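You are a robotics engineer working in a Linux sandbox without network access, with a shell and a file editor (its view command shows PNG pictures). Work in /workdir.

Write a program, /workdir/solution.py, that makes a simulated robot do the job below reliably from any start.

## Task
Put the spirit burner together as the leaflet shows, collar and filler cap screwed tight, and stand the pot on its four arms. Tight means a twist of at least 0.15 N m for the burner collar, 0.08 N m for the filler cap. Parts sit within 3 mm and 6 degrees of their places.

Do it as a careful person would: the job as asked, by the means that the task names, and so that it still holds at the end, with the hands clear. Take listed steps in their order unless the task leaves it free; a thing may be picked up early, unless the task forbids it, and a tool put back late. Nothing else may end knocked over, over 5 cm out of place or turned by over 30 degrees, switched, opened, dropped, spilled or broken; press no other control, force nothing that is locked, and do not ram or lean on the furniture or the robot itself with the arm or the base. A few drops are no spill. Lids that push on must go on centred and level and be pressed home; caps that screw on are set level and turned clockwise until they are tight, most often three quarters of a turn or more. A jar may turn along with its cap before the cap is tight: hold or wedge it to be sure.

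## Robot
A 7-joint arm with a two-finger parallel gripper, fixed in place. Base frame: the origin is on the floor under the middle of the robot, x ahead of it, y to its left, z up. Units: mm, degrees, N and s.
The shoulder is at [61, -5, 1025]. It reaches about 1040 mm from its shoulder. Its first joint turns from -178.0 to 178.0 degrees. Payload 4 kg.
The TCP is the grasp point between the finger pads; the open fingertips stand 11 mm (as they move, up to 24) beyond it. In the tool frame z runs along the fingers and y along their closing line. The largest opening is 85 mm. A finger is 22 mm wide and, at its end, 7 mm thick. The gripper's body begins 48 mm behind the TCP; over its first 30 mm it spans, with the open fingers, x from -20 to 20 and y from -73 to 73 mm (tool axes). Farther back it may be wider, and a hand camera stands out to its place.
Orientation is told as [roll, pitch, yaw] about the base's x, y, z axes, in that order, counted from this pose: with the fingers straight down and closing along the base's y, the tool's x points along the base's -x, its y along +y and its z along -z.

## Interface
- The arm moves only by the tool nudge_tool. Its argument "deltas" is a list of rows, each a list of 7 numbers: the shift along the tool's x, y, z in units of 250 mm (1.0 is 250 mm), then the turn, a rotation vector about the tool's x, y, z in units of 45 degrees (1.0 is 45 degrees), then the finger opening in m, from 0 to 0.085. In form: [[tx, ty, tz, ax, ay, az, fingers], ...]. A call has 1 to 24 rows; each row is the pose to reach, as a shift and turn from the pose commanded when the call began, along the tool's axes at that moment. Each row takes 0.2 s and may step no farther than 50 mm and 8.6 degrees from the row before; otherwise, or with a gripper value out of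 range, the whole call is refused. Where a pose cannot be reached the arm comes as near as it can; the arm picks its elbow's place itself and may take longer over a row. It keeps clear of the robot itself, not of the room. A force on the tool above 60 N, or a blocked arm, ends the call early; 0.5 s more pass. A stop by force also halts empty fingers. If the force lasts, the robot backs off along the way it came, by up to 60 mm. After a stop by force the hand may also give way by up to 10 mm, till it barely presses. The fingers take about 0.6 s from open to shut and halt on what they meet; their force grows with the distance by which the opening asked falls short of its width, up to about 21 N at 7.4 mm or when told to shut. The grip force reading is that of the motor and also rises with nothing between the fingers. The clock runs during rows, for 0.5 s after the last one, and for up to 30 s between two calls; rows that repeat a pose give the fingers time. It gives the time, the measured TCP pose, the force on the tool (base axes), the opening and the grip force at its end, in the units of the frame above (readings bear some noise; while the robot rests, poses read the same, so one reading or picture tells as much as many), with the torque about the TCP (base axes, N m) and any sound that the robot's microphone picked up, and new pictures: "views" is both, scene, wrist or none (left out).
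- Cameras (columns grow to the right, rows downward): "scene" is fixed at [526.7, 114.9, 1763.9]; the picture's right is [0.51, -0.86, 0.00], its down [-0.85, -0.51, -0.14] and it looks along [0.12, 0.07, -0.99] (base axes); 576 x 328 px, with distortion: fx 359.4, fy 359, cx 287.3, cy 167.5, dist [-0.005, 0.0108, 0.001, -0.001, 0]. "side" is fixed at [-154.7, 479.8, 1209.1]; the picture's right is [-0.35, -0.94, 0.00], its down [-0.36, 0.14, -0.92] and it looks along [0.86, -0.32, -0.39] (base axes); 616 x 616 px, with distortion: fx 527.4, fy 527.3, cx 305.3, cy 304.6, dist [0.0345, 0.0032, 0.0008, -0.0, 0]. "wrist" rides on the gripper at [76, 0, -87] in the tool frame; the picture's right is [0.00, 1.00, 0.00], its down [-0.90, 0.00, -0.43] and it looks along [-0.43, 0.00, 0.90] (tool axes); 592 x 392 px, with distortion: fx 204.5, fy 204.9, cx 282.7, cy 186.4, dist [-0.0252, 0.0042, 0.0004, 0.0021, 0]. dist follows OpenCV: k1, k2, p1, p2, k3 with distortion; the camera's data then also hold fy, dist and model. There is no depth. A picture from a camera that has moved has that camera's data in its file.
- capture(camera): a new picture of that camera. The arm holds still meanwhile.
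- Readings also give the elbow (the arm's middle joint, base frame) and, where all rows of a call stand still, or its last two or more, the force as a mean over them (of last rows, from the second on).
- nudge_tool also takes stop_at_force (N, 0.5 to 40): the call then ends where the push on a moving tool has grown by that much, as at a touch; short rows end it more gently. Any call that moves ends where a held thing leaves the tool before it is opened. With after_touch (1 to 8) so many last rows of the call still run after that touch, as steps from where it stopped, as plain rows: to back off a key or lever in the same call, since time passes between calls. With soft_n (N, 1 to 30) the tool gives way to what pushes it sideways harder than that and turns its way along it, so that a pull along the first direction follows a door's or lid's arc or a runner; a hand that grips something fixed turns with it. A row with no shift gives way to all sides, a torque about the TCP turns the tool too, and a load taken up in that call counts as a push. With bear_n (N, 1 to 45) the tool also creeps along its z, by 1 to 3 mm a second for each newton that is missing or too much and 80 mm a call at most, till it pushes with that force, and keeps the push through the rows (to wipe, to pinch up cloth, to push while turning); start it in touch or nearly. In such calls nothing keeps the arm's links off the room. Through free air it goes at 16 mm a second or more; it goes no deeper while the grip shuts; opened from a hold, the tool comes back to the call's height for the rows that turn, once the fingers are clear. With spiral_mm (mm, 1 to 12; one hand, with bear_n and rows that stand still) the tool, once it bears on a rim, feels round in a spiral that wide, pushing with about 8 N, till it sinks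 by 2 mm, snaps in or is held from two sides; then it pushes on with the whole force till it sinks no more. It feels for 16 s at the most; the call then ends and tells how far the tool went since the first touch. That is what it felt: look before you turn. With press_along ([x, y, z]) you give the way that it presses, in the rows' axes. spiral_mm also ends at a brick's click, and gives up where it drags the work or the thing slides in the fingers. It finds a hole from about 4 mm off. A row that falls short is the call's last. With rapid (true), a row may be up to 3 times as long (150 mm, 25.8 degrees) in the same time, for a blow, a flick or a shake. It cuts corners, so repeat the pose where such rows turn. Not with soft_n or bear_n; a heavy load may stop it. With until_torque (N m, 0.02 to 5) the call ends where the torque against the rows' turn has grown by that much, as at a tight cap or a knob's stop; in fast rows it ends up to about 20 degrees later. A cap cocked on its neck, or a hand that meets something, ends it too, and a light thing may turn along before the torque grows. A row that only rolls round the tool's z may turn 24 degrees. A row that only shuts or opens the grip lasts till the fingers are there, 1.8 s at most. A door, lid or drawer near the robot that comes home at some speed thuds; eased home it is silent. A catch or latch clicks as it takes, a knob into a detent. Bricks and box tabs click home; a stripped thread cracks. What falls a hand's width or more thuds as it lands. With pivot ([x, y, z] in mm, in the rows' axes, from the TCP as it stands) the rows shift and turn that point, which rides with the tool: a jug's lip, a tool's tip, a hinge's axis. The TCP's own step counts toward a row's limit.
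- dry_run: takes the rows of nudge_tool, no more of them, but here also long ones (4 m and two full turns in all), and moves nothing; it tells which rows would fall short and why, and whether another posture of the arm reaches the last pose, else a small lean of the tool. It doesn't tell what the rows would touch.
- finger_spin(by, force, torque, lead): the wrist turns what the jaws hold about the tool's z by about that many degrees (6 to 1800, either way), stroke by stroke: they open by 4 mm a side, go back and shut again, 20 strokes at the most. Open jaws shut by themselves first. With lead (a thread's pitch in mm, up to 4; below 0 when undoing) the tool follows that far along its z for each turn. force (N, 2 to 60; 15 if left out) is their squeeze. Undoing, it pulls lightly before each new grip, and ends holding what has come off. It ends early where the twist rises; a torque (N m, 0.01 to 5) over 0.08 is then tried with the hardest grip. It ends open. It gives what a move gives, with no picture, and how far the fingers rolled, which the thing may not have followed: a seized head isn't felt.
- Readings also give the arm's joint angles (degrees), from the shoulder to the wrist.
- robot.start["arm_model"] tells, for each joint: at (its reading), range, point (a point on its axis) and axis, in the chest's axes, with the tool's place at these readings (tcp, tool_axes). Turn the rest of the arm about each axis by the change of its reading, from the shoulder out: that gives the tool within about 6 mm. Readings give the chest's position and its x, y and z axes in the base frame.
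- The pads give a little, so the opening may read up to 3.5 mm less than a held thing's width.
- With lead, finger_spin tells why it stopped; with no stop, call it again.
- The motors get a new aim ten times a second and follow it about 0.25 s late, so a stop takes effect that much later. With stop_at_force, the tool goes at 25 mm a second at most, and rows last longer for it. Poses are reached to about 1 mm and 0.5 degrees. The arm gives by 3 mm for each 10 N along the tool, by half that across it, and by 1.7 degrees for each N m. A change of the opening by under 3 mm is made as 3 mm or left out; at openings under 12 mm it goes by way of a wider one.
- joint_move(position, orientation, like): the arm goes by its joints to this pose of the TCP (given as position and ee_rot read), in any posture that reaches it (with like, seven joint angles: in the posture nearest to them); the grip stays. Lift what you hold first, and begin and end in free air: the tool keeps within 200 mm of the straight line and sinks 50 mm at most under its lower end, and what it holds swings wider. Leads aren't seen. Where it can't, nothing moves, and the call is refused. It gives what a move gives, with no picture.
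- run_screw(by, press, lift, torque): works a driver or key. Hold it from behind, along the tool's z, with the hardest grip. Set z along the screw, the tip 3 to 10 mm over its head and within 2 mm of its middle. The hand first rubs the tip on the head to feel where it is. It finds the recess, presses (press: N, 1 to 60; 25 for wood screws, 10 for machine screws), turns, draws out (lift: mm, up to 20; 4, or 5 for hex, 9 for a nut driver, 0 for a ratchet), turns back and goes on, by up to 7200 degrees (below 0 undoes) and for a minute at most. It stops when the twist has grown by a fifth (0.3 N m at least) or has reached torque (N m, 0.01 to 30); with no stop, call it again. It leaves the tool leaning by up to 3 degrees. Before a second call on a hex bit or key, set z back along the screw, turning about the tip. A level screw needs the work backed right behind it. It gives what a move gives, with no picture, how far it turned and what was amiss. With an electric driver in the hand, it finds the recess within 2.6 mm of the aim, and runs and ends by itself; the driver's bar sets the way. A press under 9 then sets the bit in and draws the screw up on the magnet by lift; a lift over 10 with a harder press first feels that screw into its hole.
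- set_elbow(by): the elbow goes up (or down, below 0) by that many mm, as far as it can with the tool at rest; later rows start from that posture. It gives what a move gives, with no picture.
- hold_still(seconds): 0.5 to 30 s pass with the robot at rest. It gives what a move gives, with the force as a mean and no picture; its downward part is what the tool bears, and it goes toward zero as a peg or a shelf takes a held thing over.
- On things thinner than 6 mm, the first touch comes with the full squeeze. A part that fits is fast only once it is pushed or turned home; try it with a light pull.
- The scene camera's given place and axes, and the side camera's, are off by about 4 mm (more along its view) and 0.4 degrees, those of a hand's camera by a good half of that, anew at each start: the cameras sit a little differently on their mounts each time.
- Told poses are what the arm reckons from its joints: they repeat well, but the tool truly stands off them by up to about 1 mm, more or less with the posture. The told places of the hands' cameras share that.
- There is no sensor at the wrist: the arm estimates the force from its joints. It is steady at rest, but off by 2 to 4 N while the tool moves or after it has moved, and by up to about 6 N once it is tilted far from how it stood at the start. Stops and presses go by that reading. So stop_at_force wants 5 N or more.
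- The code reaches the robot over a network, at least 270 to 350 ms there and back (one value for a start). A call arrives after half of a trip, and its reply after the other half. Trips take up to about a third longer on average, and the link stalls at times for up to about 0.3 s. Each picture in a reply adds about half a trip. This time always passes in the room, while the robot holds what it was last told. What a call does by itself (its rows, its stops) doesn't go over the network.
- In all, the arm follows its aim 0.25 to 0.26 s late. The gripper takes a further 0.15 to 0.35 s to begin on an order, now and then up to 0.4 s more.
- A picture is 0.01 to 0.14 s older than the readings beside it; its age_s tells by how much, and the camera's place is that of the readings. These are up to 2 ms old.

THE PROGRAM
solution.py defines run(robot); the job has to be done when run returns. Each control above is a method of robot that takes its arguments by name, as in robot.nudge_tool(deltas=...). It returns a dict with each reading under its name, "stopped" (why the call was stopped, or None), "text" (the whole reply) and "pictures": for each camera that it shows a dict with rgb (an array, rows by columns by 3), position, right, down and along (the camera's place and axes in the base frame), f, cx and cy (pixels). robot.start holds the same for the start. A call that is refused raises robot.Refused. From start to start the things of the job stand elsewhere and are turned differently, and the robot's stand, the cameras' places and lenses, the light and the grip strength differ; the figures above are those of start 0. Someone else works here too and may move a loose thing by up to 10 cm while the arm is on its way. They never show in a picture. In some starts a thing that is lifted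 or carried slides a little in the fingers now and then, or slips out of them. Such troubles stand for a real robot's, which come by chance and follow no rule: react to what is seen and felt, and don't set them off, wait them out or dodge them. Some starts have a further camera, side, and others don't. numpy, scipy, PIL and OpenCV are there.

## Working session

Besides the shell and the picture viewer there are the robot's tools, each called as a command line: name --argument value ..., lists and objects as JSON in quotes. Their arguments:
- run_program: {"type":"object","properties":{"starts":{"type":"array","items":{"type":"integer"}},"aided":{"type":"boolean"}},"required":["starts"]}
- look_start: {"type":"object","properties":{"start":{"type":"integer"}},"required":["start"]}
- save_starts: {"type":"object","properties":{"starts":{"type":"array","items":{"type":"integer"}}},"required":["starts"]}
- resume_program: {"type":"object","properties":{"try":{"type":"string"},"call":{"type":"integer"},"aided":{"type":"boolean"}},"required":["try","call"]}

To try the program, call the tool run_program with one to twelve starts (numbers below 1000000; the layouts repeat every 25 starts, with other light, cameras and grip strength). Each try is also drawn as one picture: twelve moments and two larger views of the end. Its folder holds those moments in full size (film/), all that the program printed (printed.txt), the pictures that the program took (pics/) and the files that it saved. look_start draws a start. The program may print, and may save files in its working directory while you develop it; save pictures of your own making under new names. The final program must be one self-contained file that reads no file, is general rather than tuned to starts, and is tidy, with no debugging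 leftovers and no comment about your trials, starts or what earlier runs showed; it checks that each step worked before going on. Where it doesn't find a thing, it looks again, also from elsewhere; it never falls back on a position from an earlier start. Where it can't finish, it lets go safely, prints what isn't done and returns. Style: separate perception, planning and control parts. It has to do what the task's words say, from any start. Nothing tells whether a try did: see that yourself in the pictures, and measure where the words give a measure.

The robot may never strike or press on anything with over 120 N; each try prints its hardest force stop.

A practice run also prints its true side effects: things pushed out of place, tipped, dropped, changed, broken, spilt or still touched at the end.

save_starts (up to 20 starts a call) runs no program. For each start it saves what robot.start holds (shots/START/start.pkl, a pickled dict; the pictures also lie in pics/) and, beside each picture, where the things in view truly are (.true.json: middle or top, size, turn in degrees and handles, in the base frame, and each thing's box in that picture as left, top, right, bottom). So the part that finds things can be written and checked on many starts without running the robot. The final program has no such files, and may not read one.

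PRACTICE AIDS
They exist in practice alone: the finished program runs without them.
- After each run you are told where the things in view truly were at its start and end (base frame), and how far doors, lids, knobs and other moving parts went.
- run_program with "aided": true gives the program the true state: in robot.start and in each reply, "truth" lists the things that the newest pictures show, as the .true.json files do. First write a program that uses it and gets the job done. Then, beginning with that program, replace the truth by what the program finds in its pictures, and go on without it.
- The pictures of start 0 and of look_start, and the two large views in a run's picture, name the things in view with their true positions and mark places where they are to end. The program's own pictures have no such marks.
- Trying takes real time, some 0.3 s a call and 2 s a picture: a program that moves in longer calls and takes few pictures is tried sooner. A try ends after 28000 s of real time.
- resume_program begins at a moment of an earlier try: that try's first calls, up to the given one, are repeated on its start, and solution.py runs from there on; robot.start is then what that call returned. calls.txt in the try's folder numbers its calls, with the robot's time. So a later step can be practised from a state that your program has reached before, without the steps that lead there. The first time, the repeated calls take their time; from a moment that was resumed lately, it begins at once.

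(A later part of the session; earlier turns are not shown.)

run_program --starts '[212,213,214,215,216,217,218,219,220,221,222,223]' --aided true

```text
start 212: the program ran to its end; ended at 1449 s after 411 calls; force stops 0; side effects: none; picture: runs/026_start212/film.png
truly, at the start (base frame, mm): spirit tank middle [600.0, 395.0, 761.0], turned 57.0 degrees; wick tube middle [396.0, 389.0, 767.0], turned -45.0 degrees; fibre seal middle [390.0, 579.0, 735.0], turned -124.0 degrees; flame crown middle [573.0, 554.0, 743.0], turned -50.0 degrees; wind guard middle [408.0, 494.0, 756.0], turned -102.0 degrees; copper snuffer middle [449.0, 357.0, 757.0], turned -168.0 degrees; pot arm middle [593.0, 229.0, 779.0], turned -135.0 degrees; pot arm middle [620.0, 202.0, 779.0], turned -135.0 degrees; pot arm middle [647.0, 175.0, 779.0], turned -135.0 degrees; pot arm middle [674.0, 148.0, 779.0], turned -135.0 degrees; one cup pot middle [746.0, 279.0, 778.0], turned -37.0 degrees; burner collar middle [299.0, 438.0, 746.0], turned -144.0 degrees; filler cap middle [520.0, 544.0, 747.0], turned -162.0 degrees; wick block middle [396.0, 389.0, 747.0], turned -45.0 degrees; grey work board middle [559.0, 361.0, 731.0], turned -45.0 degrees; arm rack middle [619.0, 173.0, 749.0], turned -45.0 degrees
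truly, at the end (base frame, mm): spirit tank middle [600.0, 395.0, 761.0], turned 52.0 degrees; wick tube middle [601.0, 395.0, 776.0], turned -68.0 degrees; fibre seal middle [601.0, 395.0, 787.0], turned -139.0 degrees; flame crown middle [600.0, 395.0, 799.0], turned -62.0 degrees; wind guard middle [600.0, 394.0, 788.0], turned -127.0 degrees; copper snuffer middle [626.0, 429.0, 789.0], turned -134.0 degrees; pot arm middle [645.0, 401.0, 788.0], turned 7.0 degrees; pot arm middle [556.0, 389.0, 788.0], turned -173.0 degrees; pot arm middle [594.0, 439.0, 788.0], turned 97.0 degrees; pot arm middle [606.0, 350.0, 788.0], turned -83.0 degrees; one cup pot middle [622.0, 424.0, 866.0], turned 53.0 degrees; burner collar middle [600.0, 395.0, 784.0], turned 176.0 degrees; filler cap middle [634.0, 369.0, 779.0], turned -138.0 degrees; grey work board middle [559.0, 361.0, 731.0], turned -45.0 degrees; wick block middle [396.0, 389.0, 747.0], turned -45.0 degrees; burner leaflet middle [764.0, 629.0, 858.0], turned -47.0 degrees

start 213: the program ran to its end; ended at 1831 s after 523 calls; force stops 0; side effects: none; picture: runs/026_start213/film.png
truly, at the start (base frame, mm): spirit tank middle [612.0, 272.0, 761.0], turned -45.0 degrees; wick tube middle [431.0, 283.0, 767.0], turned -45.0 degrees; fibre seal middle [371.0, 432.0, 727.0], turned -50.0 degrees; flame crown middle [466.0, 315.0, 743.0], turned -156.0 degrees; wind guard middle [508.0, 490.0, 756.0], turned -49.0 degrees; copper snuffer middle [777.0, 334.0, 735.0], turned 129.0 degrees; pot arm middle [629.0, 122.0, 779.0], turned -135.0 degrees; pot arm middle [656.0, 96.0, 779.0], turned -135.0 degrees; pot arm middle [682.0, 69.0, 779.0], turned -135.0 degrees; pot arm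 middle [709.0, 42.0, 779.0], turned -135.0 degrees; one cup pot middle [799.0, 178.0, 778.0], turned -113.0 degrees; burner collar middle [302.0, 376.0, 740.0], turned -129.0 degrees; filler cap middle [534.0, 421.0, 747.0], turned 142.0 degrees; wick block middle [431.0, 283.0, 747.0], turned -45.0 degrees; grey work board middle [594.0, 255.0, 731.0], turned -45.0 degrees; arm rack middle [654.0, 67.0, 749.0], turned -45.0 degrees
truly, at the end (base frame, mm): spirit tank middle [611.0, 272.0, 761.0], turned -45.0 degrees; wick tube middle [612.0, 272.0, 776.0], turned -66.0 degrees; fibre seal middle [611.0, 272.0, 787.0], turned -142.0 degrees; flame crown middle [611.0, 273.0, 799.0], turned 176.0 degrees; wind guard middle [612.0, 273.0, 788.0], turned -64.0 degrees; copper snuffer middle [641.0, 242.0, 789.0], turned 137.0 degrees; pot arm middle [611.0, 227.0, 788.0], turned -90.0 degrees; pot arm middle [566.0, 273.0, 788.0], turned 180.0 degrees; pot arm middle [612.0, 317.0, 788.0], turned 90.0 degrees; pot arm middle [656.0, 273.0, 788.0], turned 0.0 degrees; one cup pot middle [636.0, 247.0, 866.0], turned -45.0 degrees; burner collar middle [611.0, 272.0, 784.0], turned 77.0 degrees; filler cap middle [581.0, 242.0, 779.0], turned -84.0 degrees; grey work board middle [594.0, 255.0, 731.0], turned -45.0 degrees; wick block middle [431.0, 283.0, 747.0], turned -45.0 degrees; burner leaflet middle [791.0, 481.0, 858.0], turned -43.0 degrees

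start 214: the program ran to its end; ended at 1063 s after 308 calls; force stops 0; side effects: none; picture: runs/026_start214/film.png
truly, at the start (base frame, mm): spirit tank middle [612.0, 343.0, 761.0], turned -45.0 degrees; wick tube middle [431.0, 354.0, 767.0], turned -45.0 degrees; fibre seal middle [488.0, 290.0, 739.0], turned -28.0 degrees; flame crown middle [634.0, 515.0, 737.0], turned 148.0 degrees; wind guard middle [507.0, 579.0, 756.0], turned -105.0 degrees; copper snuffer middle [455.0, 403.0, 757.0], turned 13.0 degrees; pot arm middle [629.0, 193.0, 779.0], turned -135.0 degrees; pot arm middle [656.0, 166.0, 779.0], turned -135.0 degrees; pot arm middle [682.0, 139.0, 779.0], turned -135.0 degrees; pot arm middle [709.0, 113.0, 779.0], turned -135.0 degrees; one cup pot middle [760.0, 265.0, 778.0], turned 23.0 degrees; burner collar middle [465.0, 502.0, 746.0], turned 123.0 degrees; filler cap middle [559.0, 455.0, 747.0], turned 149.0 degrees; wick block middle [431.0, 354.0, 747.0], turned -45.0 degrees; grey work board middle [594.0, 325.0, 731.0], turned -45.0 degrees; arm rack middle [654.0, 138.0, 749.0], turned -45.0 degrees
truly, at the end (base frame, mm): spirit tank middle [612.0, 343.0, 761.0], turned -45.0 degrees; wick tube middle [612.0, 343.0, 776.0], turned -60.0 degrees; fibre seal middle [612.0, 343.0, 787.0], turned -31.0 degrees; flame crown middle [612.0, 343.0, 799.0], turned 152.0 degrees; wind guard middle [612.0, 343.0, 788.0], turned -121.0 degrees; copper snuffer middle [643.0, 312.0, 789.0], turned 19.0 degrees; pot arm middle [612.0, 298.0, 788.0], turned -90.0 degrees; pot arm middle [567.0, 343.0, 788.0], turned 180.0 degrees; pot arm middle [612.0, 388.0, 788.0], turned 90.0 degrees; pot arm middle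 [657.0, 343.0, 788.0], turned 0.0 degrees; one cup pot middle [638.0, 318.0, 866.0], turned -45.0 degrees; burner collar middle [612.0, 343.0, 784.0], turned 120.0 degrees; filler cap middle [582.0, 312.0, 779.0], turned -158.0 degrees; grey work board middle [594.0, 325.0, 731.0], turned -45.0 degrees; wick block middle [431.0, 354.0, 747.0], turned -45.0 degrees; burner leaflet middle [805.0, 574.0, 858.0], turned -44.0 degrees

start 215: the program ran to its end; ended at 1724 s after 443 calls; force stops 0; side effects: none; picture: runs/026_start215/film.png
truly, at the start (base frame, mm): spirit tank middle [559.0, 317.0, 761.0], turned 133.0 degrees; wick tube middle [396.0, 318.0, 767.0], turned -45.0 degrees; fibre seal middle [440.0, 209.0, 739.0], turned 123.0 degrees; flame crown middle [443.0, 370.0, 743.0], turned -45.0 degrees; wind guard middle [440.0, 457.0, 756.0], turned 109.0 degrees; copper snuffer middle [547.0, 501.0, 757.0], turned -87.0 degrees; pot arm middle [593.0, 158.0, 779.0], turned -135.0 degrees; pot arm middle [620.0, 131.0, 779.0], turned -135.0 degrees; pot arm middle [647.0, 104.0, 779.0], turned -135.0 degrees; pot arm middle [674.0, 77.0, 779.0], turned -135.0 degrees; one cup pot middle [770.0, 221.0, 778.0], turned -57.0 degrees; burner collar middle [320.0, 332.0, 746.0], turned -134.0 degrees; filler cap middle [438.0, 284.0, 747.0], turned -35.0 degrees; arm rack middle [619.0, 103.0, 749.0], turned -45.0 degrees
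truly, at the end (base frame, mm): spirit tank middle [559.0, 318.0, 761.0], turned 132.0 degrees; wick tube middle [559.0, 318.0, 776.0], turned 49.0 degrees; fibre seal middle [559.0, 318.0, 787.0], turned 131.0 degrees; flame crown middle [558.0, 317.0, 799.0], turned -50.0 degrees; wind guard middle [560.0, 318.0, 788.0], turned 95.0 degrees; copper snuffer middle [531.0, 350.0, 789.0], turned -145.0 degrees; pot arm middle [561.0, 363.0, 788.0], turned 87.0 degrees; pot arm middle [557.0, 273.0, 788.0], turned -92.0 degrees; pot arm middle [514.0, 320.0, 788.0], turned 177.0 degrees; pot arm middle [604.0, 316.0, 788.0], turned -3.0 degrees; one cup pot middle [535.0, 344.0, 866.0], turned 132.0 degrees; burner collar middle [559.0, 318.0, 784.0], turned -166.0 degrees; filler cap middle [591.0, 347.0, 779.0], turned 140.0 degrees; wick block middle [396.0, 318.0, 747.0], turned -45.0 degrees; grey work board middle [559.0, 290.0, 731.0], turned -45.0 degrees; arm rack middle [613.0, 103.0, 749.0], turned -48.0 degrees

start 216: the program ran to its end; ended at 1461 s after 396 calls; force stops 0; side effects: none; picture: runs/026_start216/film.png
truly, at the start (base frame, mm): spirit tank middle [473.0, 295.0, 761.0], turned 44.0 degrees; wick tube middle [325.0, 318.0, 767.0], turned -45.0 degrees; fibre seal middle [347.0, 402.0, 739.0], turned 39.0 degrees; flame crown middle [373.0, 370.0, 743.0], turned -45.0 degrees; wind guard middle [395.0, 465.0, 756.0], turned -12.0 degrees; copper snuffer middle [576.0, 204.0, 757.0], turned 129.0 degrees; pot arm middle [523.0, 158.0, 779.0], turned -135.0 degrees; pot arm middle [550.0, 131.0, 779.0], turned -135.0 degrees; pot arm middle [576.0, 104.0, 779.0], turned -135.0 degrees; pot arm middle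 [603.0, 77.0, 779.0], turned -135.0 degrees; one cup pot middle [675.0, 208.0, 778.0], turned -37.0 degrees; burner collar middle [288.0, 359.0, 746.0], turned -104.0 degrees; filler cap middle [680.0, 332.0, 735.0], turned -176.0 degrees; arm rack middle [548.0, 103.0, 749.0], turned -45.0 degrees; grey work board middle [488.0, 290.0, 731.0], turned -45.0 degrees; wick block middle [325.0, 318.0, 747.0], turned -45.0 degrees
truly, at the end (base frame, mm): spirit tank middle [473.0, 295.0, 761.0], turned 45.0 degrees; wick tube middle [473.0, 295.0, 776.0], turned -60.0 degrees; fibre seal middle [473.0, 295.0, 787.0], turned 61.0 degrees; flame crown middle [472.0, 294.0, 799.0], turned -71.0 degrees; wind guard middle [473.0, 296.0, 788.0], turned -13.0 degrees; copper snuffer middle [504.0, 326.0, 789.0], turned 154.0 degrees; pot arm middle [428.0, 295.0, 788.0], turned 179.0 degrees; pot arm middle [472.0, 250.0, 788.0], turned -90.0 degrees; pot arm middle [518.0, 296.0, 788.0], turned 0.0 degrees; pot arm middle [473.0, 340.0, 788.0], turned 89.0 degrees; one cup pot middle [498.0, 320.0, 866.0], turned 45.0 degrees; burner collar middle [473.0, 295.0, 784.0], turned -132.0 degrees; filler cap middle [503.0, 264.0, 779.0], turned -92.0 degrees; wick block middle [325.0, 318.0, 747.0], turned -45.0 degrees; carrier stem middle [315.0, 598.0, 820.0], turned -45.0 degrees; grey work board middle [488.0, 290.0, 731.0], turned -45.0 degrees

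start 217: the program ran to its end; ended at 1357 s after 377 calls; force stops 0; side effects: none; picture: runs/026_start217/film.png
truly, at the start (base frame, mm): spirit tank middle [612.0, 272.0, 761.0], turned -45.0 degrees; wick tube middle [431.0, 283.0, 767.0], turned -45.0 degrees; fibre seal middle [489.0, 142.0, 735.0], turned 137.0 degrees; flame crown middle [666.0, 387.0, 743.0], turned 132.0 degrees; wind guard middle [470.0, 451.0, 756.0], turned 145.0 degrees; copper snuffer middle [625.0, 476.0, 735.0], turned 141.0 degrees; pot arm middle [629.0, 122.0, 779.0], turned -135.0 degrees; pot arm middle [656.0, 96.0, 779.0], turned -135.0 degrees; pot arm middle [682.0, 69.0, 779.0], turned -135.0 degrees; pot arm middle [709.0, 42.0, 779.0], turned -135.0 degrees; one cup pot middle [773.0, 193.0, 778.0], turned -3.0 degrees; burner collar middle [356.0, 323.0, 746.0], turned 134.0 degrees; filler cap middle [553.0, 164.0, 747.0], turned -164.0 degrees; wick block middle [431.0, 283.0, 747.0], turned -45.0 degrees; grey work board middle [594.0, 255.0, 731.0], turned -45.0 degrees; small tea glass middle [286.0, 435.0, 764.0], turned -45.0 degrees
truly, at the end (base frame, mm): spirit tank middle [612.0, 272.0, 761.0], turned -46.0 degrees; wick tube middle [612.0, 273.0, 776.0], turned -61.0 degrees; fibre seal middle [613.0, 273.0, 787.0], turned 73.0 degrees; flame crown middle [613.0, 273.0, 799.0], turned -178.0 degrees; wind guard middle [612.0, 273.0, 788.0], turned 130.0 degrees; copper snuffer middle [642.0, 241.0, 789.0], turned -67.0 degrees; pot arm middle [611.0, 227.0, 788.0], turned -91.0 degrees; pot arm middle [567.0, 274.0, 788.0], turned 179.0 degrees; pot arm middle [613.0, 318.0, 788.0], turned 89.0 degrees; pot arm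 middle [657.0, 272.0, 788.0], turned -1.0 degrees; one cup pot middle [7.0, -468.0, 21.0], turned -81.0 degrees; burner collar middle [612.0, 272.0, 784.0], turned 160.0 degrees; filler cap middle [581.0, 243.0, 779.0], turned -94.0 degrees; drying towel middle [997.0, 96.0, 758.0], its own corners [[981.0, -33.0, 744.0], [971.0, 62.0, 731.0], [1090.0, 119.0, 754.0], [894.0, 163.0, 773.0]], 22% lying open; linen tray middle [976.0, 45.0, 745.0], turned -45.0 degrees

start 218: the program ran to its end; ended at 1278 s after 352 calls; force stops 0; side effects: none; picture: runs/026_start218/film.png
truly, at the start (base frame, mm): spirit tank middle [682.0, 343.0, 761.0], turned -45.0 degrees; wick tube middle [502.0, 354.0, 767.0], turned -45.0 degrees; fibre seal middle [460.0, 520.0, 727.0], turned -86.0 degrees; flame crown middle [549.0, 405.0, 743.0], turned -45.0 degrees; wind guard middle [536.0, 488.0, 756.0], turned -143.0 degrees; copper snuffer middle [785.0, 410.0, 757.0], turned 168.0 degrees; pot arm middle [699.0, 193.0, 779.0], turned -135.0 degrees; pot arm middle [726.0, 166.0, 779.0], turned -135.0 degrees; pot arm middle [753.0, 139.0, 779.0], turned -135.0 degrees; pot arm middle [780.0, 113.0, 779.0], turned -135.0 degrees; one cup pot middle [852.0, 244.0, 778.0], turned -37.0 degrees; burner collar middle [401.0, 459.0, 741.0], turned 11.0 degrees; filler cap middle [577.0, 286.0, 747.0], turned -3.0 degrees; arm rack middle [725.0, 138.0, 749.0], turned -45.0 degrees; wick block middle [502.0, 354.0, 747.0], turned -45.0 degrees; grey work board middle [665.0, 325.0, 731.0], turned -45.0 degrees
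truly, at the end (base frame, mm): spirit tank middle [683.0, 343.0, 761.0], turned -45.0 degrees; wick tube middle [683.0, 343.0, 776.0], turned -53.0 degrees; flame crown middle [683.0, 343.0, 799.0], turned -44.0 degrees; wind guard middle [683.0, 343.0, 788.0], turned -101.0 degrees; copper snuffer middle [714.0, 313.0, 789.0], turned 34.0 degrees; pot arm middle [683.0, 388.0, 788.0], turned 90.0 degrees; pot arm middle [683.0, 298.0, 788.0], turned -90.0 degrees; pot arm middle [638.0, 342.0, 788.0], turned -180.0 degrees; pot arm middle [728.0, 343.0, 788.0], turned 0.0 degrees; one cup pot middle [707.0, 319.0, 866.0], turned -45.0 degrees; burner collar middle [683.0, 343.0, 784.0], turned 84.0 degrees; filler cap middle [652.0, 312.0, 779.0], turned 157.0 degrees; grey work board middle [665.0, 325.0, 731.0], turned -45.0 degrees; wick block middle [502.0, 353.0, 747.0], turned -45.0 degrees; burner leaflet middle [912.0, 548.0, 858.0], turned -37.0 degrees; carrier stem middle [491.0, 633.0, 820.0], turned -45.0 degrees

start 219: the program ran to its end; ended at 1786 s after 481 calls; force stops 0; side effects: none; picture: runs/026_start219/film.png
truly, at the start (base frame, mm): spirit tank middle [628.0, 280.0, 761.0], turned 41.0 degrees; wick tube middle [396.0, 247.0, 767.0], turned -45.0 degrees; fibre seal middle [494.0, 502.0, 734.0], turned -33.0 degrees; flame crown middle [580.0, 409.0, 743.0], turned 170.0 degrees; wind guard middle [346.0, 351.0, 756.0], turned -59.0 degrees; copper snuffer middle [489.0, 310.0, 757.0], turned 54.0 degrees; pot arm middle [593.0, 87.0, 779.0], turned -135.0 degrees; pot arm middle [620.0, 60.0, 779.0], turned -135.0 degrees; pot arm middle [647.0, 33.0, 779.0], turned -135.0 degrees; pot arm middle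 [674.0, 6.0, 779.0], turned -135.0 degrees; one cup pot middle [746.0, 138.0, 778.0], turned -37.0 degrees; burner collar middle [281.0, 295.0, 746.0], turned 132.0 degrees; filler cap middle [451.0, 236.0, 747.0], turned -160.0 degrees; arm rack middle [619.0, 32.0, 749.0], turned -45.0 degrees; wick block middle [396.0, 247.0, 747.0], turned -45.0 degrees; grey work board middle [559.0, 219.0, 731.0], turned -45.0 degrees
truly, at the end (base frame, mm): spirit tank middle [628.0, 280.0, 761.0], turned 41.0 degrees; wick tube middle [628.0, 280.0, 776.0], turned 51.0 degrees; fibre seal middle [629.0, 280.0, 787.0], turned 75.0 degrees; flame crown middle [628.0, 280.0, 799.0], turned 156.0 degrees; wind guard middle [629.0, 280.0, 788.0], turned -60.0 degrees; copper snuffer middle [661.0, 308.0, 789.0], turned -117.0 degrees; pot arm middle [625.0, 235.0, 788.0], turned -94.0 degrees; pot arm middle [583.0, 283.0, 788.0], turned 176.0 degrees; pot arm middle [673.0, 277.0, 788.0], turned -4.0 degrees; pot arm middle [631.0, 325.0, 788.0], turned 86.0 degrees; one cup pot middle [656.0, 303.0, 866.0], turned 41.0 degrees; burner collar middle [628.0, 280.0, 784.0], turned 108.0 degrees; filler cap middle [656.0, 248.0, 779.0], turned -89.0 degrees; grey work board middle [559.0, 219.0, 731.0], turned -45.0 degrees; burner leaflet middle [781.0, 477.0, 858.0], turned -39.0 degrees; arm rack middle [617.0, 31.0, 749.0], turned -45.0 degrees

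start 220: the program ran to its end; ended at 1697 s after 437 calls; force stops 0; side effects: none; picture: runs/026_start220/film.png
truly, at the start (base frame, mm): spirit tank middle [612.0, 343.0, 761.0], turned -45.0 degrees; wick tube middle [431.0, 354.0, 767.0], turned -45.0 degrees; fibre seal middle [461.0, 498.0, 739.0], turned 25.0 degrees; flame crown middle [484.0, 380.0, 743.0], turned -19.0 degrees; wind guard middle [465.0, 286.0, 756.0], turned -39.0 degrees; copper snuffer middle [562.0, 465.0, 757.0], turned -140.0 degrees; pot arm middle [629.0, 193.0, 779.0], turned -135.0 degrees; pot arm middle [656.0, 166.0, 779.0], turned -135.0 degrees; pot arm middle [682.0, 139.0, 779.0], turned -135.0 degrees; pot arm middle [709.0, 113.0, 779.0], turned -135.0 degrees; one cup pot middle [786.0, 271.0, 778.0], turned -173.0 degrees; burner collar middle [537.0, 177.0, 746.0], turned 8.0 degrees; filler cap middle [718.0, 482.0, 735.0], turned 145.0 degrees; small tea glass middle [286.0, 506.0, 764.0], turned -45.0 degrees; wick block middle [431.0, 354.0, 747.0], turned -45.0 degrees; small tea glass middle [226.0, 566.0, 764.0], turned -45.0 degrees
truly, at the end (base frame, mm): spirit tank middle [612.0, 343.0, 761.0], turned -45.0 degrees; wick tube middle [612.0, 343.0, 776.0], turned -54.0 degrees; fibre seal middle [612.0, 343.0, 787.0], turned 7.0 degrees; flame crown middle [612.0, 343.0, 799.0], turned -33.0 degrees; wind guard middle [612.0, 343.0, 788.0], turned -38.0 degrees; copper snuffer middle [642.0, 312.0, 789.0], turned -150.0 degrees; pot arm middle [612.0, 298.0, 788.0], turned -90.0 degrees; pot arm middle [567.0, 342.0, 788.0], turned 180.0 degrees; pot arm middle [612.0, 388.0, 788.0], turned 90.0 degrees; pot arm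 middle [657.0, 343.0, 788.0], turned 0.0 degrees; one cup pot middle [637.0, 318.0, 866.0], turned -45.0 degrees; burner collar middle [612.0, 343.0, 784.0], turned 24.0 degrees; filler cap middle [581.0, 312.0, 779.0], turned 41.0 degrees; grey work board middle [594.0, 325.0, 731.0], turned -45.0 degrees; wick block middle [431.0, 354.0, 747.0], turned -45.0 degrees; arm rack middle [653.0, 137.0, 749.0], turned -45.0 degrees

start 221: the program ran to its end; ended at 1512 s after 394 calls; force stops 0; side effects: none; picture: runs/026_start221/film.png
truly, at the start (base frame, mm): spirit tank middle [576.0, 308.0, 761.0], turned -45.0 degrees; wick tube middle [396.0, 318.0, 767.0], turned -45.0 degrees; fibre seal middle [431.0, 470.0, 739.0], turned -96.0 degrees; flame crown middle [508.0, 214.0, 743.0], turned 68.0 degrees; wind guard middle [484.0, 561.0, 756.0], turned -159.0 degrees; copper snuffer middle [642.0, 448.0, 745.0], turned 167.0 degrees; pot arm middle [593.0, 158.0, 779.0], turned -135.0 degrees; pot arm middle [620.0, 131.0, 779.0], turned -135.0 degrees; pot arm middle [647.0, 104.0, 779.0], turned -135.0 degrees; pot arm middle [674.0, 77.0, 779.0], turned -135.0 degrees; one cup pot middle [748.0, 238.0, 778.0], turned -124.0 degrees; burner collar middle [539.0, 498.0, 746.0], turned -16.0 degrees; filler cap middle [443.0, 385.0, 747.0], turned -135.0 degrees; wick block middle [396.0, 318.0, 747.0], turned -45.0 degrees; grey work board middle [559.0, 290.0, 731.0], turned -45.0 degrees; small tea glass middle [251.0, 470.0, 764.0], turned -45.0 degrees
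truly, at the end (base frame, mm): spirit tank middle [577.0, 308.0, 761.0], turned -53.0 degrees; wick tube middle [577.0, 308.0, 776.0], turned -56.0 degrees; fibre seal middle [577.0, 308.0, 787.0], turned -148.0 degrees; flame crown middle [576.0, 308.0, 799.0], turned 70.0 degrees; wind guard middle [577.0, 309.0, 788.0], turned 172.0 degrees; copper snuffer middle [603.0, 274.0, 789.0], turned -109.0 degrees; pot arm middle [570.0, 263.0, 788.0], turned -98.0 degrees; pot arm middle [532.0, 314.0, 788.0], turned 172.0 degrees; pot arm middle [583.0, 353.0, 788.0], turned 82.0 degrees; pot arm middle [621.0, 302.0, 788.0], turned -8.0 degrees; one cup pot middle [599.0, 279.0, 866.0], turned -53.0 degrees; burner collar middle [577.0, 308.0, 784.0], turned -108.0 degrees; filler cap middle [543.0, 282.0, 779.0], turned -171.0 degrees; wick block middle [396.0, 318.0, 747.0], turned -45.0 degrees; grey work board middle [559.0, 290.0, 731.0], turned -45.0 degrees; carrier stem middle [385.0, 598.0, 820.0], turned -45.0 degrees

start 222: the program ran to its end; ended at 1593 s after 449 calls; force stops 0; side effects: none; picture: runs/026_start222/film.png
truly, at the start (base frame, mm): spirit tank middle [605.0, 416.0, 761.0], turned 40.0 degrees; wick tube middle [396.0, 389.0, 767.0], turned -45.0 degrees; fibre seal middle [455.0, 484.0, 739.0], turned -54.0 degrees; flame crown middle [528.0, 298.0, 743.0], turned -162.0 degrees; wind guard middle [433.0, 322.0, 756.0], turned 116.0 degrees; copper snuffer middle [605.0, 596.0, 735.0], turned 3.0 degrees; pot arm middle [593.0, 229.0, 779.0], turned -135.0 degrees; pot arm middle [620.0, 202.0, 779.0], turned -135.0 degrees; pot arm middle [647.0, 175.0, 779.0], turned -135.0 degrees; pot arm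 middle [674.0, 148.0, 779.0], turned -135.0 degrees; one cup pot middle [763.0, 300.0, 778.0], turned -139.0 degrees; burner collar middle [353.0, 564.0, 740.0], turned -60.0 degrees; filler cap middle [532.0, 525.0, 747.0], turned 111.0 degrees; arm rack middle [619.0, 173.0, 749.0], turned -45.0 degrees
truly, at the end (base frame, mm): spirit tank middle [605.0, 417.0, 761.0], turned 40.0 degrees; wick tube middle [605.0, 416.0, 776.0], turned -57.0 degrees; fibre seal middle [605.0, 416.0, 787.0], turned -69.0 degrees; flame crown middle [605.0, 417.0, 799.0], turned -150.0 degrees; wind guard middle [605.0, 417.0, 788.0], turned 119.0 degrees; copper snuffer middle [638.0, 445.0, 789.0], turned -101.0 degrees; pot arm middle [608.0, 462.0, 788.0], turned 85.0 degrees; pot arm middle [650.0, 413.0, 788.0], turned -5.0 degrees; pot arm middle [602.0, 372.0, 788.0], turned -95.0 degrees; pot arm middle [560.0, 420.0, 788.0], turned 175.0 degrees; one cup pot middle [631.0, 440.0, 866.0], turned 41.0 degrees; burner collar middle [605.0, 417.0, 784.0], turned -129.0 degrees; filler cap middle [633.0, 384.0, 779.0], turned 104.0 degrees; grey work board middle [559.0, 361.0, 731.0], turned -45.0 degrees; arm rack middle [617.0, 172.0, 749.0], turned -45.0 degrees; wick block middle [396.0, 389.0, 747.0], turned -45.0 degrees

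start 223: the program ran to its end; ended at 2122 s after 528 calls; force stops 0; side effects: none; picture: runs/026_start223/film.png
truly, at the start (base frame, mm): spirit tank middle [541.0, 343.0, 761.0], turned -45.0 degrees; wick tube middle [361.0, 354.0, 767.0], turned -45.0 degrees; fibre seal middle [221.0, 426.0, 727.0], turned 74.0 degrees; flame crown middle [441.0, 406.0, 743.0], turned 50.0 degrees; wind guard middle [461.0, 585.0, 756.0], turned -68.0 degrees; copper snuffer middle [613.0, 428.0, 757.0], turned -49.0 degrees; pot arm middle [558.0, 193.0, 779.0], turned -135.0 degrees; pot arm middle [585.0, 166.0, 779.0], turned -135.0 degrees; pot arm middle [612.0, 139.0, 779.0], turned -135.0 degrees; pot arm middle [639.0, 113.0, 779.0], turned -135.0 degrees; one cup pot middle [721.0, 276.0, 778.0], turned -2.0 degrees; burner collar middle [338.0, 498.0, 746.0], turned 144.0 degrees; filler cap middle [605.0, 510.0, 735.0], turned 66.0 degrees; wick block middle [361.0, 354.0, 747.0], turned -45.0 degrees; small tea glass middle [216.0, 506.0, 764.0], turned -45.0 degrees; small tea glass middle [279.0, 569.0, 764.0], turned -45.0 degrees
truly, at the end (base frame, mm): spirit tank middle [541.0, 343.0, 761.0], turned -50.0 degrees; wick tube middle [250.0, 510.0, 731.0], turned -29.0 degrees; fibre seal middle [541.0, 343.0, 787.0], turned 30.0 degrees; flame crown middle [541.0, 343.0, 799.0], turned 36.0 degrees; wind guard middle [541.0, 343.0, 788.0], turned -79.0 degrees; copper snuffer middle [569.0, 310.0, 789.0], turned 78.0 degrees; pot arm middle [538.0, 298.0, 788.0], turned -95.0 degrees; pot arm middle [496.0, 347.0, 788.0], turned 176.0 degrees; pot arm middle [545.0, 388.0, 788.0], turned 85.0 degrees; pot arm middle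 [586.0, 340.0, 788.0], turned -5.0 degrees; one cup pot middle [564.0, 317.0, 866.0], turned -49.0 degrees; burner collar middle [541.0, 343.0, 784.0], turned -169.0 degrees; filler cap middle [508.0, 315.0, 779.0], turned 107.0 degrees; grey work board middle [523.0, 325.0, 731.0], turned -45.0 degrees; burner leaflet middle [782.0, 546.0, 858.0], turned -52.0 degrees; wick block middle [361.0, 353.0, 747.0], turned -45.0 degrees
```

```bash
cd /workdir; ls; ls runs 2>/dev/null | tail -3; cat dev/ev.sh dev/l.sh dev/build.sh; dev/ev.sh 026 1800
```

```text
__pycache__
dev
pics
runs
shots
solution.py
src
start0
tmp
026_start221
026_start222
026_start223
#!/bin/bash
# events only: mishaps, spirals, slides, non-seat grips
for r in /workdir/runs/$1_start*; do echo -n "${r##*_start}: "; grep -v '^  #' $r/log.txt | awk '/^=====/{p=$0; sub(/===== /,"",p); next} /SPIRAL|PROBE|SLID|grip (board|slot)|!!!/{print "["p"]" $0; next} /^[a-zA-Z]/&&!/^tank/{print}' | sed 's/  */ /g; s/\[ /[/g; s/ \]/]/g; s/\b0\././g' | cut -c1-${3:-110} | uniq -c | sed 's/^ *1 //; s/^ *//' | tr '\n' ';' | cut -c1-${2:-900}; echo; done
#!/bin/bash
# usage: l.sh RUN 'from-pattern' nlines : calls, shortened
sed -n "/$2/,\$p" /workdir/runs/$1/log.txt | tail -n +${4:-1} | head -${3:-30} | sed -E "s/\[(-?[0-9]+, ){6}-?[0-9]+\]//; s/\{'stop_at_force': ([0-9]+)\}/f\1/; s/\{'bear_n[^}]*\}/spiral/; s/\{'by[^}]*\}//; s/; the commanded pose is now the measured one//; s/: the force on the tool changed by as much as was asked/ force/; s/nudge //; s/, / /g; s/  */ /g; s/\b0\././g" | cut -c1-${5:-190}
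#!/bin/bash
cd /workdir; cat src/*.py $@ dev/hooks.py > solution.py; python3 -m py_compile solution.py
212: [fibre seal] grip board [10.93 . 20.12] 105.00 21 35;DROP burner collar 12 19 [-7.96 15.68 89.4];burner collar: dropped;burner collar: it does not sit in its place;LIES burner collar [-47.97 97.05 9.62] 180 err [-.4 .3 -.6] tilt 180/180;[burner collar] grip board [-4.5 . 13.34] 30.00 31.50 45.50;[burner collar] grip board [-7.14 . 26.61] 127.50 31.50 45.50;DROP filler cap 12 19 [-.21 -43.48 87.3];filler cap: dropped;filler cap: it does not sit in its place;LIES filler cap [31.86 -35.98 44.62] 165 err [-1.1 -.1 -1.8] tilt 165/165;[filler cap] grip board [.03 . 12.73] 37.50 21 35;[filler cap] grip board [-7.77 . 27.97] 127.50 21 35;DROP pot arm 3 9 16 [-46.56 -46.69 80.23];pot arm 3: dropped;pot arm 3: it does not sit in its place;LIES pot arm 3 [-70.09 -18.57 9.62] 90 err [-.7 .4 -.2] tilt 3/3;[pot arm 4] grip board [-28.98 70. 28.26] 90.00 10 24;[pot arm 4] grip slot [23.72 . 57.16] 135.00 12 26;DROP pot 8 20 [-.91 -63.71 137.31];pot: dropped;pot: it does not sit in its place;[pot] stock: pot err [.6 1.2 7.2] tilt 94/93 !!! MISSING [];[pot]LIES pot [-8.67 -188.35 21.62] 93 err [.6 1.2 7.2] tilt 94/93 !!!;[pot] FOUND pot err [.4 .5 6.5] tilt 94/93 !!! .74 .52;[pot] grip board [-18.48 . 16.] 112.50 61 75;[pot] hand truth err [-7.4 .7 1.5] tilt 17/16 !!!;real 3520;

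213: fibre seal: stopped in row 7: the held thing left the tool; the commanded pose is now the measured one;fibre seal: it does not sit in its place;[fibre seal] SLID 2;[burner collar] grip board [8.31 . 17.69] 67.50 31.50 45.50;[burner collar] grip board [-7.14 . 26.61] 127.50 31.50 45.50;DROP filler cap 8 18 [-40.55 -20.43 86.8];filler cap: dropped;filler cap: it does not sit in its place;LIES filler cap [-147.05 11.7 11.17] 180 err [-.7 -.3 -1.4] tilt 180/180;[filler cap] grip board [5.97 . 14.23] 37.50 21 35;[filler cap] grip board [-7.77 . 27.97] 127.50 21 35;[copper snuffer] grip board [-6.36 . 14.94] 45.00 21 35;[copper snuffer] grip board [-8.92 . 20.13] 82.50 21 35;[copper snuffer] grip board [7.14 . 26.78] 127.50 21 35;DROP pot arm 1 12 17 [47.93 46.1 48.68];pot arm 1: dropped;pot arm 1: it does not sit in its place;LIES pot arm 1 [22.36 23.22 54.17] 32 err [.2 .4 -1.9] tilt 32/32;pot arm 2: the robot refused: row 1 steps farther than a row can; nothing moved;pot arm 2: it does not sit in its place;DROP pot arm 4 2 15 [94.07 -92.2 113.29];pot arm 4: dropped;pot arm 4: it does not sit in its place;LIES pot arm 4 [109.14 -71.43 19.17] 115 err [-.4 .4 -1.7] tilt 115/115;[pot arm 4] grip board [-44.35 . -2.37] 67.50 12 26;[pot arm 4] grip board [48. . 22.9] 90.00 12 26;[pot arm 4] grip slot [23.72 . 57.16] 135.00 12 26;DROP pot 12 18 [-.11 .16 123.7];pot: dropped;pot: it does not sit in its place;LIES pot [133.97 -51.88 22.17] 93 err [-.6 .9 .6] tilt 94/93;[pot] grip board [15.87 . 20.52] 127.50 61 75;pot: stopped in row 5: the held thing left the tool; the commanded pose is now the measured one;pot: it does not sit in its place;[pot] grip board [15.87 . 20.52] 127.50 61 75;real 4427;

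214: [flame crown] grip board [-8.63 . 23.17] 120.00 27 41;flame crown: stopped in row 7: the held thing left the tool; the commanded pose is now the measured one;flame crown: it does not sit in its place;flame crown: stopped in row 14: the held thing left the tool; the commanded pose is now the measured one;flame crown: it does not sit in its place;copper snuffer: stopped in row 5: the held thing left the tool; the commanded pose is now the measured one;copper snuffer: it does not sit in its place;real 2560;

215: DROP wick tube 11 16 [-.03 -.01 60.79];wick tube: dropped;wick tube: it does not sit in its place;LIES wick tube [.53 96.86 6.32] 90 err [.6 1.1 -.6] tilt 86/90;wick tube: its place cannot be reached so;wick tube: stopped in row 11: the held thing left the tool; the commanded pose is now the measured one;wick tube: it does not sit in its place;[wick tube] grip board [-31.73 . 18.82] 82.50 12 26;[wick tube] grip board [31.73 . 18.82] 82.50 12 26;wick tube: the fingers met something;[wick tube] stock: tube err [221.4 -32.3 -1.] tilt 72/90 !!! MISSING [];[wick tube] FOUND wick tube err [209.3 -46. -11.] tilt 91/90 !!! .35 .34;[wick tube] stock: tube err [4.8 -97.6 5.6] tilt 89/90 !!! MISSING [];[wick tube] FOUND wick tube err [-3.3 -89. 7.6] tilt 101/90 !!! .36 .26;[wick tube] grip board [. 25. 17.53] 90.00 50 64;[wick tube] SPIRAL [.24 -.67 5.31];DROP flame crown 11 13 [-.09 .09 77.7];flame crown: dropped;LIES flame crown [.3 1.01 62.32] 0 err [.9 .5 .2] tilt 0/0;DROP filler cap 3 30 [-28.61 81.73 118.];filler cap: dropped;filler cap: it does not sit in its place;LIES filler cap [-34.62 103.38 10.32] 0 err [-. -. -.5] tilt 0/0;DROP wind guard 0 18 [182.73 -5.45 107.2];wind guard: dropped;wind guard: it does not sit in its place;LIES wind guard [181.67 -6.18 19.32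] 0 err [-.6 .1 -.3] tilt 0/0;pot arm 2: stopped in row 5: the held thing left the tool; the commanded pose is now the measured one;pot arm 2: it does not sit in its place;DROP pot arm 3 10 26 [-133.79 14.23 113.44];pot arm 3: dropped;pot arm 3: it does not sit in its place;LIES pot arm 3 [-133.32 16.6 7.32] 59 err [-.4 -.4 -1.4] tilt 58/59;pot: stopped in row 5: the held thing left the tool; the commanded pose is now the measured one;pot: it does not sit in its place;real 4089;

216: DROP fibre seal 7 19 [-6.63 66.2 125.4];fibre seal: dropped;fibre seal: it does not sit in its place;LIES fibre seal [-.85 95.93 1.82] 0 err [.3 . .2] tilt 0/0;DROP flame crown 0 12 [-15.64 105.47 93.9];flame crown: dropped;flame crown: it does not sit in its place;LIES flame crown [-17.39 124.24 5.82] 0 err [.4 -.7 .7] tilt 0/0;[flame crown] FOUND flame crown err [85.4 -5.4 11.] tilt 43/0 !!! .03 .10;DROP pot arm 1 5 26 [-43.67 -134.4 113.15];pot arm 1: dropped;pot arm 1: it does not sit in its place;LIES pot arm 1 [-25.22 -192.02 16.82] 114 err [-.2 -.1 -.2] tilt 3/3;[pot arm 4] grip board [-47.59 . 9.73] 82.50 12 26;[pot arm 1] FOUND pot arm 1 err [-6.7 11.9 -.2] tilt 4/3 !!! 1.00 .15;[pot arm 3] grip board [28. . 22.9] 90.00 12 26;DROP pot 12 18 [-.43 .07 122.1];pot: dropped;pot: it does not sit in its place;LIES pot [77.21 -172.76 20.82] 93 err [-.2 -.9 .8] tilt 94/93;[pot] FOUND pot err [-71.7 1.7 8.] tilt 93/93 !!! .74 .42;[pot] FOUND pot err [-71.5 1.5 8.7] tilt 93/93 !!! .75 .41;[pot] grip board [15.87 . 20.52] 127.50 61 75;[pot] hand truth err [-65. -29.1 2.8] tilt 11/10 !!!;real 3632;

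217: [fibre seal] grip board [10.85 . 18.87] 112.50 21 35;[filler cap] FOUND filler cap err [31.6 -47.2 3.8] tilt 104/0 !!! .00 .02;[copper snuffer] grip board [-7.14 . 15.82] 52.50 21 35;DROP copper snuffer 2 17 [-156.79 82.34 73.18];copper snuffer: dropped;copper snuffer: it does not sit in its place;LIES copper snuffer [-148.16 135.07 3.2] 119 err [.2 -.4 -.3] tilt 118/119;[copper snuffer] grip board [-4.5 . 15.01] 30.00 21 35;[copper snuffer] grip board [-8.92 . 20.13] 82.50 21 35;[copper snuffer] grip board [7.14 . 26.78] 127.50 21 35;DROP pot arm 2 12 15 [-46.22 46.7 48.98];pot arm 2: dropped;DROP pot 12 16 [-.06 -.89 108.5];pot: dropped;pot: it does not sit in its place;LIES pot [111.78 -950.26 -715.8] 93 MISSING;STUCK the pot was not found;real 3261;

218: DROP wick tube 5 17 [-60.86 -53.37 91.19];wick tube: dropped;wick tube: it does not sit in its place;LIES wick tube [-107.23 -96.2 24.94] 0 err [.4 .2 .1] tilt 0/0;[burner collar] grip board [9.36 . 27.5] 135.00 31.50 45.50;DROP burner collar 0 10 [-245.72 -122.37 62.43];burner collar: dropped;burner collar: it does not sit in its place;LIES burner collar [-289.11 -97.73 2.94] 90 err [-.2 1. .6] tilt 87/90;[burner collar] grip board [6. 9. 15.87] 90.00 18 32;[burner collar] grip board [-11.69 . 23.46] 105.00 31.50 45.50;wind guard: stopped in row 7: the held thing left the tool; the commanded pose is now the measured one;wind guard: it does not sit in its place;[copper snuffer] grip board [-3.44 . 31.11] 157.50 21 35;copper snuffer: stopped in row 22: the held thing left the tool; the commanded pose is now the measured one;copper snuffer: it does not sit in its place;[copper snuffer] grip board [7.79 . 25.8] 120.00 21 35;[pot arm 1] SLID 5;real 3131;

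219: DROP wick tube 12 18 [.41 1.01 75.9];wick tube: dropped;wick tube: it does not sit in its place;LIES wick tube [-96.77 -5.85 10.12] 102 err [1.9 -.7 -1.9] tilt 100/102;[wick tube] SPIRAL [-1.2 -3.77 31.08];wick tube: it did not go down into its place;[wick tube] stock: tube err [393.7 -318.7 -9.4] tilt 91/90 !!! MISSING [];[wick tube] FOUND wick tube err [387.1 -325.2 -11.3] tilt 91/90 !!! .29 .46;[wick tube] grip board [-22.48 . -.89] 37.50 12 26;wick tube: the fingers met something;[wick tube] grip board [. 25. 17.53] 90.00 50 64;[wick tube] grip board [-32. . 21.5] 90.00 12 26;[fibre seal] grip board [-10.98 . 21.36] 97.50 21 35;DROP burner collar 12 12 [.61 .13 77.5];burner collar: dropped;burner collar: it does not sit in its place;LIES burner collar [-.49 .08 51.12] 0 err [.2 -.2 -.2] tilt 1/0;DROP copper snuffer 12 25 [23.32 17.38 158.6];copper snuffer: dropped;copper snuffer: it does not sit in its place;LIES copper snuffer [-21.16 100.52 12.12] 106 err [.8 . -.6] tilt 106/106;[copper snuffer] grip board [-7.79 . 25.8] 120.00 21 35;DROP pot arm 1 12 24 [11.23 2.67 112.69];pot arm 1: dropped;pot arm 1: it does not sit in its place;LIES pot arm 1 [-11.72 -66.22 31.12] 55 err [.4 -.4 -.2] tilt 3/3;[pot arm 4] grip board [44.59 . 23.77] 97.50 12 26;[pot arm 4] grip board [48. . 22.9] 90.00 12 26;[pot arm 4] grip slot [33.7 20. 76.64] 142.50 51.80 65.80;[pot arm 4] PROBE [. .9 .] [-.62 .05 20.32];[pot arm 4] PROBE [-. -.9 -.] [.91 .03 .11];DROP pot arm 3 6 18 [-89.49 -72.05 114.19];pot arm 3: dropped;pot arm 3: it does not sit in its place;LIES pot arm 3 [-96.62 -90.69 7.12] 59 err [1.3 .2 -.5] tilt 59/59;real 4587;

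220: DROP wick tube 6 17 [-48.34 -44.05 90.55];wick tube: dropped;wick tube: it does not sit in its place;LIES wick tube [-91.84 -83.21 25.3] 0 err [.4 -.7 -.3] tilt 0/0;DROP burner collar 2 19 [53.08 -139.65 118.9];burner collar: dropped;burner collar: it does not sit in its place;LIES burner collar [64.08 -168.99 9.3] 0 err [-. -1.4 -.3] tilt 0/0;[filler cap] grip board [3.93 . 15.07] 45.00 21 35;[filler cap] grip board [-7.77 . 27.97] 127.50 21 35;DROP wind guard 9 16 [-.48 -.58 107.];wind guard: dropped;wind guard: it does not sit in its place;[wind guard] stock: guard err [286. -78.6 -28.5] tilt 83/16 !!! MISSING [];[wind guard]LIES wind guard [-22.34 -45.56 62.3] 16 err [286. -78.6 -28.5] tilt 83/16 !!!;[wind guard] FOUND wind guard err [264.6 -56.4 -16.9] tilt 60/16 !!! .36 .19;[wind guard] stock: guard err [-298.6 74.2 -40.] tilt 89/16 !!! MISSING [];[wind guard] FOUND wind guard err [-319. 94.9 -36.4] tilt 83/16 !!! .23 .31;[wind guard] stock: guard err [303.1 -93.3 -35.7] tilt 87/16 !!! MISSING [];[wind guard] FOUND wind guard err [324.1 -114.4 -41.4] tilt 58/16 !!! .25 .24;[wind guard] stock: guard err [-274.6 53.9 -45.3] tilt 81/16 !!! MISSING [];[wind guard] FOUND wind guard err [-278.6 38.4 -42.1] tilt 60/16 !!! .47 .23;[wind guard] stock: guard err [261.1 -221.8 -41.8] tilt 89/16 !!! MISSING [];[wind guard] FOUND wind guard err [255.5 -232.4 -47.3] tilt 89/16 !!! .47 .31;[wind guard] grip board [19.04 . 30.6] 127.50 58 72;wind guard: the fingers met something;[wind guard] stock: guard err [-94.4 -119.4 -40.6] tilt 62/16 !!! MISSING [];[wind guard] FOUND wind guard err [-48.1 -38.3 -2.5] tilt 86/180 !!! .40 .34;[wind guard] grip board [22.17 . 6.8] 67.50 58 72;wind guard: it is no longer there;DROP pot arm 1 12 24 [79.39 20.79 113.26];pot arm 1: dropped;pot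 arm

221: [] stock: guard err [4.1 -5.1 9.7] tilt 86/0 !!! MISSING [];DROP wick tube 12 15 [-.1 .03 60.13];wick tube: dropped;LIES wick tube [-.57 -.13 39.17] 0 err [.5 -.3 -.2] tilt 0/0;DROP fibre seal 12 19 [-.32 .23 109.2];fibre seal: dropped;fibre seal: it does not sit in its place;LIES fibre seal [-43.84 .75 34.17] 0 err [.1 .8 -2.3] tilt 22/0;DROP filler cap 11 14 [-.31 -43.03 56.9];filler cap: dropped;filler cap: it does not sit in its place;[filler cap] stock: guard err [-2.7 -4.2 3.3] tilt 16/0 !!! MISSING [];LIES filler cap [-.49 -43.26 47.17] 0 err [.4 -.2 .2] tilt 1/0;[wind guard] FOUND wind guard err [-6.6 6.6 13.] tilt 89/0 !!! .50 .45;[wind guard] grip board [24. . 15.99] 90.00 58 72;wind guard: the fingers did not close on it;[wind guard] grip board [-22.04 . 32.1] 127.50 58 72;DROP wind guard 2 12 [-211.46 34.71 51.79];wind guard: dropped;wind guard: it does not sit in its place;LIES wind guard [-268.35 91.93 15.17] 18 err [.2 .1 -.4] tilt 18/18;[wind guard] grip board [-19.97 . 34.46] 135.00 58 72;DROP pot arm 4 12 12 [46.79 -47.11 48.79];pot arm 4: dropped;DROP pot 4 19 [107.78 91.78 136.2];pot: dropped;pot: it does not sit in its place;LIES pot [165.49 153.77 40.17] 13 MISSING;[pot] grip board [30.44 . 43.23] 142.50 55 69;real 3636;

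222: DROP wick tube 6 18 [-73.24 48.14 90.19];wick tube: dropped;wick tube: it does not sit in its place;LIES wick tube [-103.47 76.97 6.13] 90 err [-.7 1.3 .7] tilt 91/90;[wick tube] grip board [-31.73 . 27.18] 97.50 12 26;[wick tube] grip board [. 25. 23.53] 90.00 50 64;[wick tube] grip board [-32. . 21.5] 90.00 12 26;[wick tube] SLID 2;[burner collar] grip board [-7.14 . 15.65] 52.50 31.50 45.50;burner collar: it is no longer there;[burner collar] grip board [8.31 . 17.69] 67.50 31.50 45.50;[burner collar] grip board [-7.14 . 26.61] 127.50 31.50 45.50;DROP flame crown 9 13 [.4 .34 77.4];flame crown: dropped;flame crown: it does not sit in its place;LIES flame crown [-37.52 -10.88 38.13] 0 err [.4 -. .6] tilt 2/0;DROP filler cap 7 19 [4.27 9.03 117.6];filler cap: dropped;filler cap: it does not sit in its place;LIES filler cap [15.37 119.87 10.13] 180 err [.5 -.4 -.3] tilt 180/180;[filler cap] grip board [5.97 . 14.23] 37.50 21 35;[filler cap] grip board [6.93 . 28.93] 135.00 21 35;[copper snuffer] grip board [-5.48 . 15.66] 37.50 21 35;[copper snuffer] grip board [-8.92 . 20.13] 82.50 21 35;[copper snuffer] grip board [7.14 . 26.78] 127.50 21 35;DROP pot arm 3 12 15 [-46.86 -46.83 49.67];pot arm 3: dropped;[pot] grip board [-19.13 . 49.76] 157.50 55 69;real 3708;

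223: DROP wick tube 2 17 [-97.68 -87.69 90.68];wick tube: dropped;wick tube: it does not sit in its place;[wick tube] stock: tube err [572.1 -165.6 5.5] tilt 94/90 !!! MISSING [];[wick tube]LIES wick tube [-323.42 -87.69 -5.73] 90 err [572.1 -165.6 5.5] tilt 94/90 !!!;[wick tube] FOUND wick tube err [557.4 -147.9 3.8] tilt 95/90 !!! .42 .30;[wick tube] stock: tube err [560.3 -329.7 .7] tilt 87/90 !!! MISSING [];[wick tube] FOUND wick tube err [571.6 -318.5 .5] tilt 92/90 !!! .30 .41;[wick tube] grip board [-31.73 . 18.82] 82.50 12 20;wick tube: the fingers did not close on it;[wick tube] stock: tube err [457.9 -251.3 30.8] tilt 44/90 !!! MISSING [];[wick tube] FOUND wick tube err [447.2 -261.6 26.] tilt 177/90 !!! .29 .20;[wick tube] stock: tube err [366.3 -369. 18.3] tilt 97/90 !!! MISSING [];[wick tube] FOUND wick tube err [375.8 -378.5 10.1] tilt 91/90 !!! .21 .17;[wick tube] stock: tube err [457.4 -219.2 7.4] tilt 90/90 !!! MISSING [];[wick tube] FOUND wick tube err [478.7 -187. 11.4] tilt 76/90 !!! .32 .26;[wick tube] stock: tube err [258.8 49.7 11.4] tilt 94/90 !!! MISSING [];[wick tube] FOUND wick tube err [275.3 17. 3.7] tilt 89/90 !!! .12 .52;[wick tube] grip board [. -25. 23.53] 90.00 50 64;wick tube: it is no longer there;[wick tube] stock: tube err [651.8 -267.6 3.] tilt 101/90 !!! MISSING [];[wick tube] FOUND wick tube err [615.1 -298.4 -1.] tilt 80/90 !!! .14 .37;[wick tube] stock: tube err [258.4 51.4 7.8] tilt 94/90 !!! MISSING [];[wick tube] FOUND wick tube err [277.1 15. 3.6] tilt 90/90 !!! .09 .54;[wick tube] stock: tube err [558.3 -328.7 .8] tilt 90/90 !!! MISSING [];[wick tube] FOUND wick tube err [563.5 -323.6 .9] tilt 90/90 !!! .31 .42;[wick tube] grip board [-3. 25. 17.53] 90.00 50 64;wick tube: the fingers met something;[wick tube] stock: tube err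 [3
```

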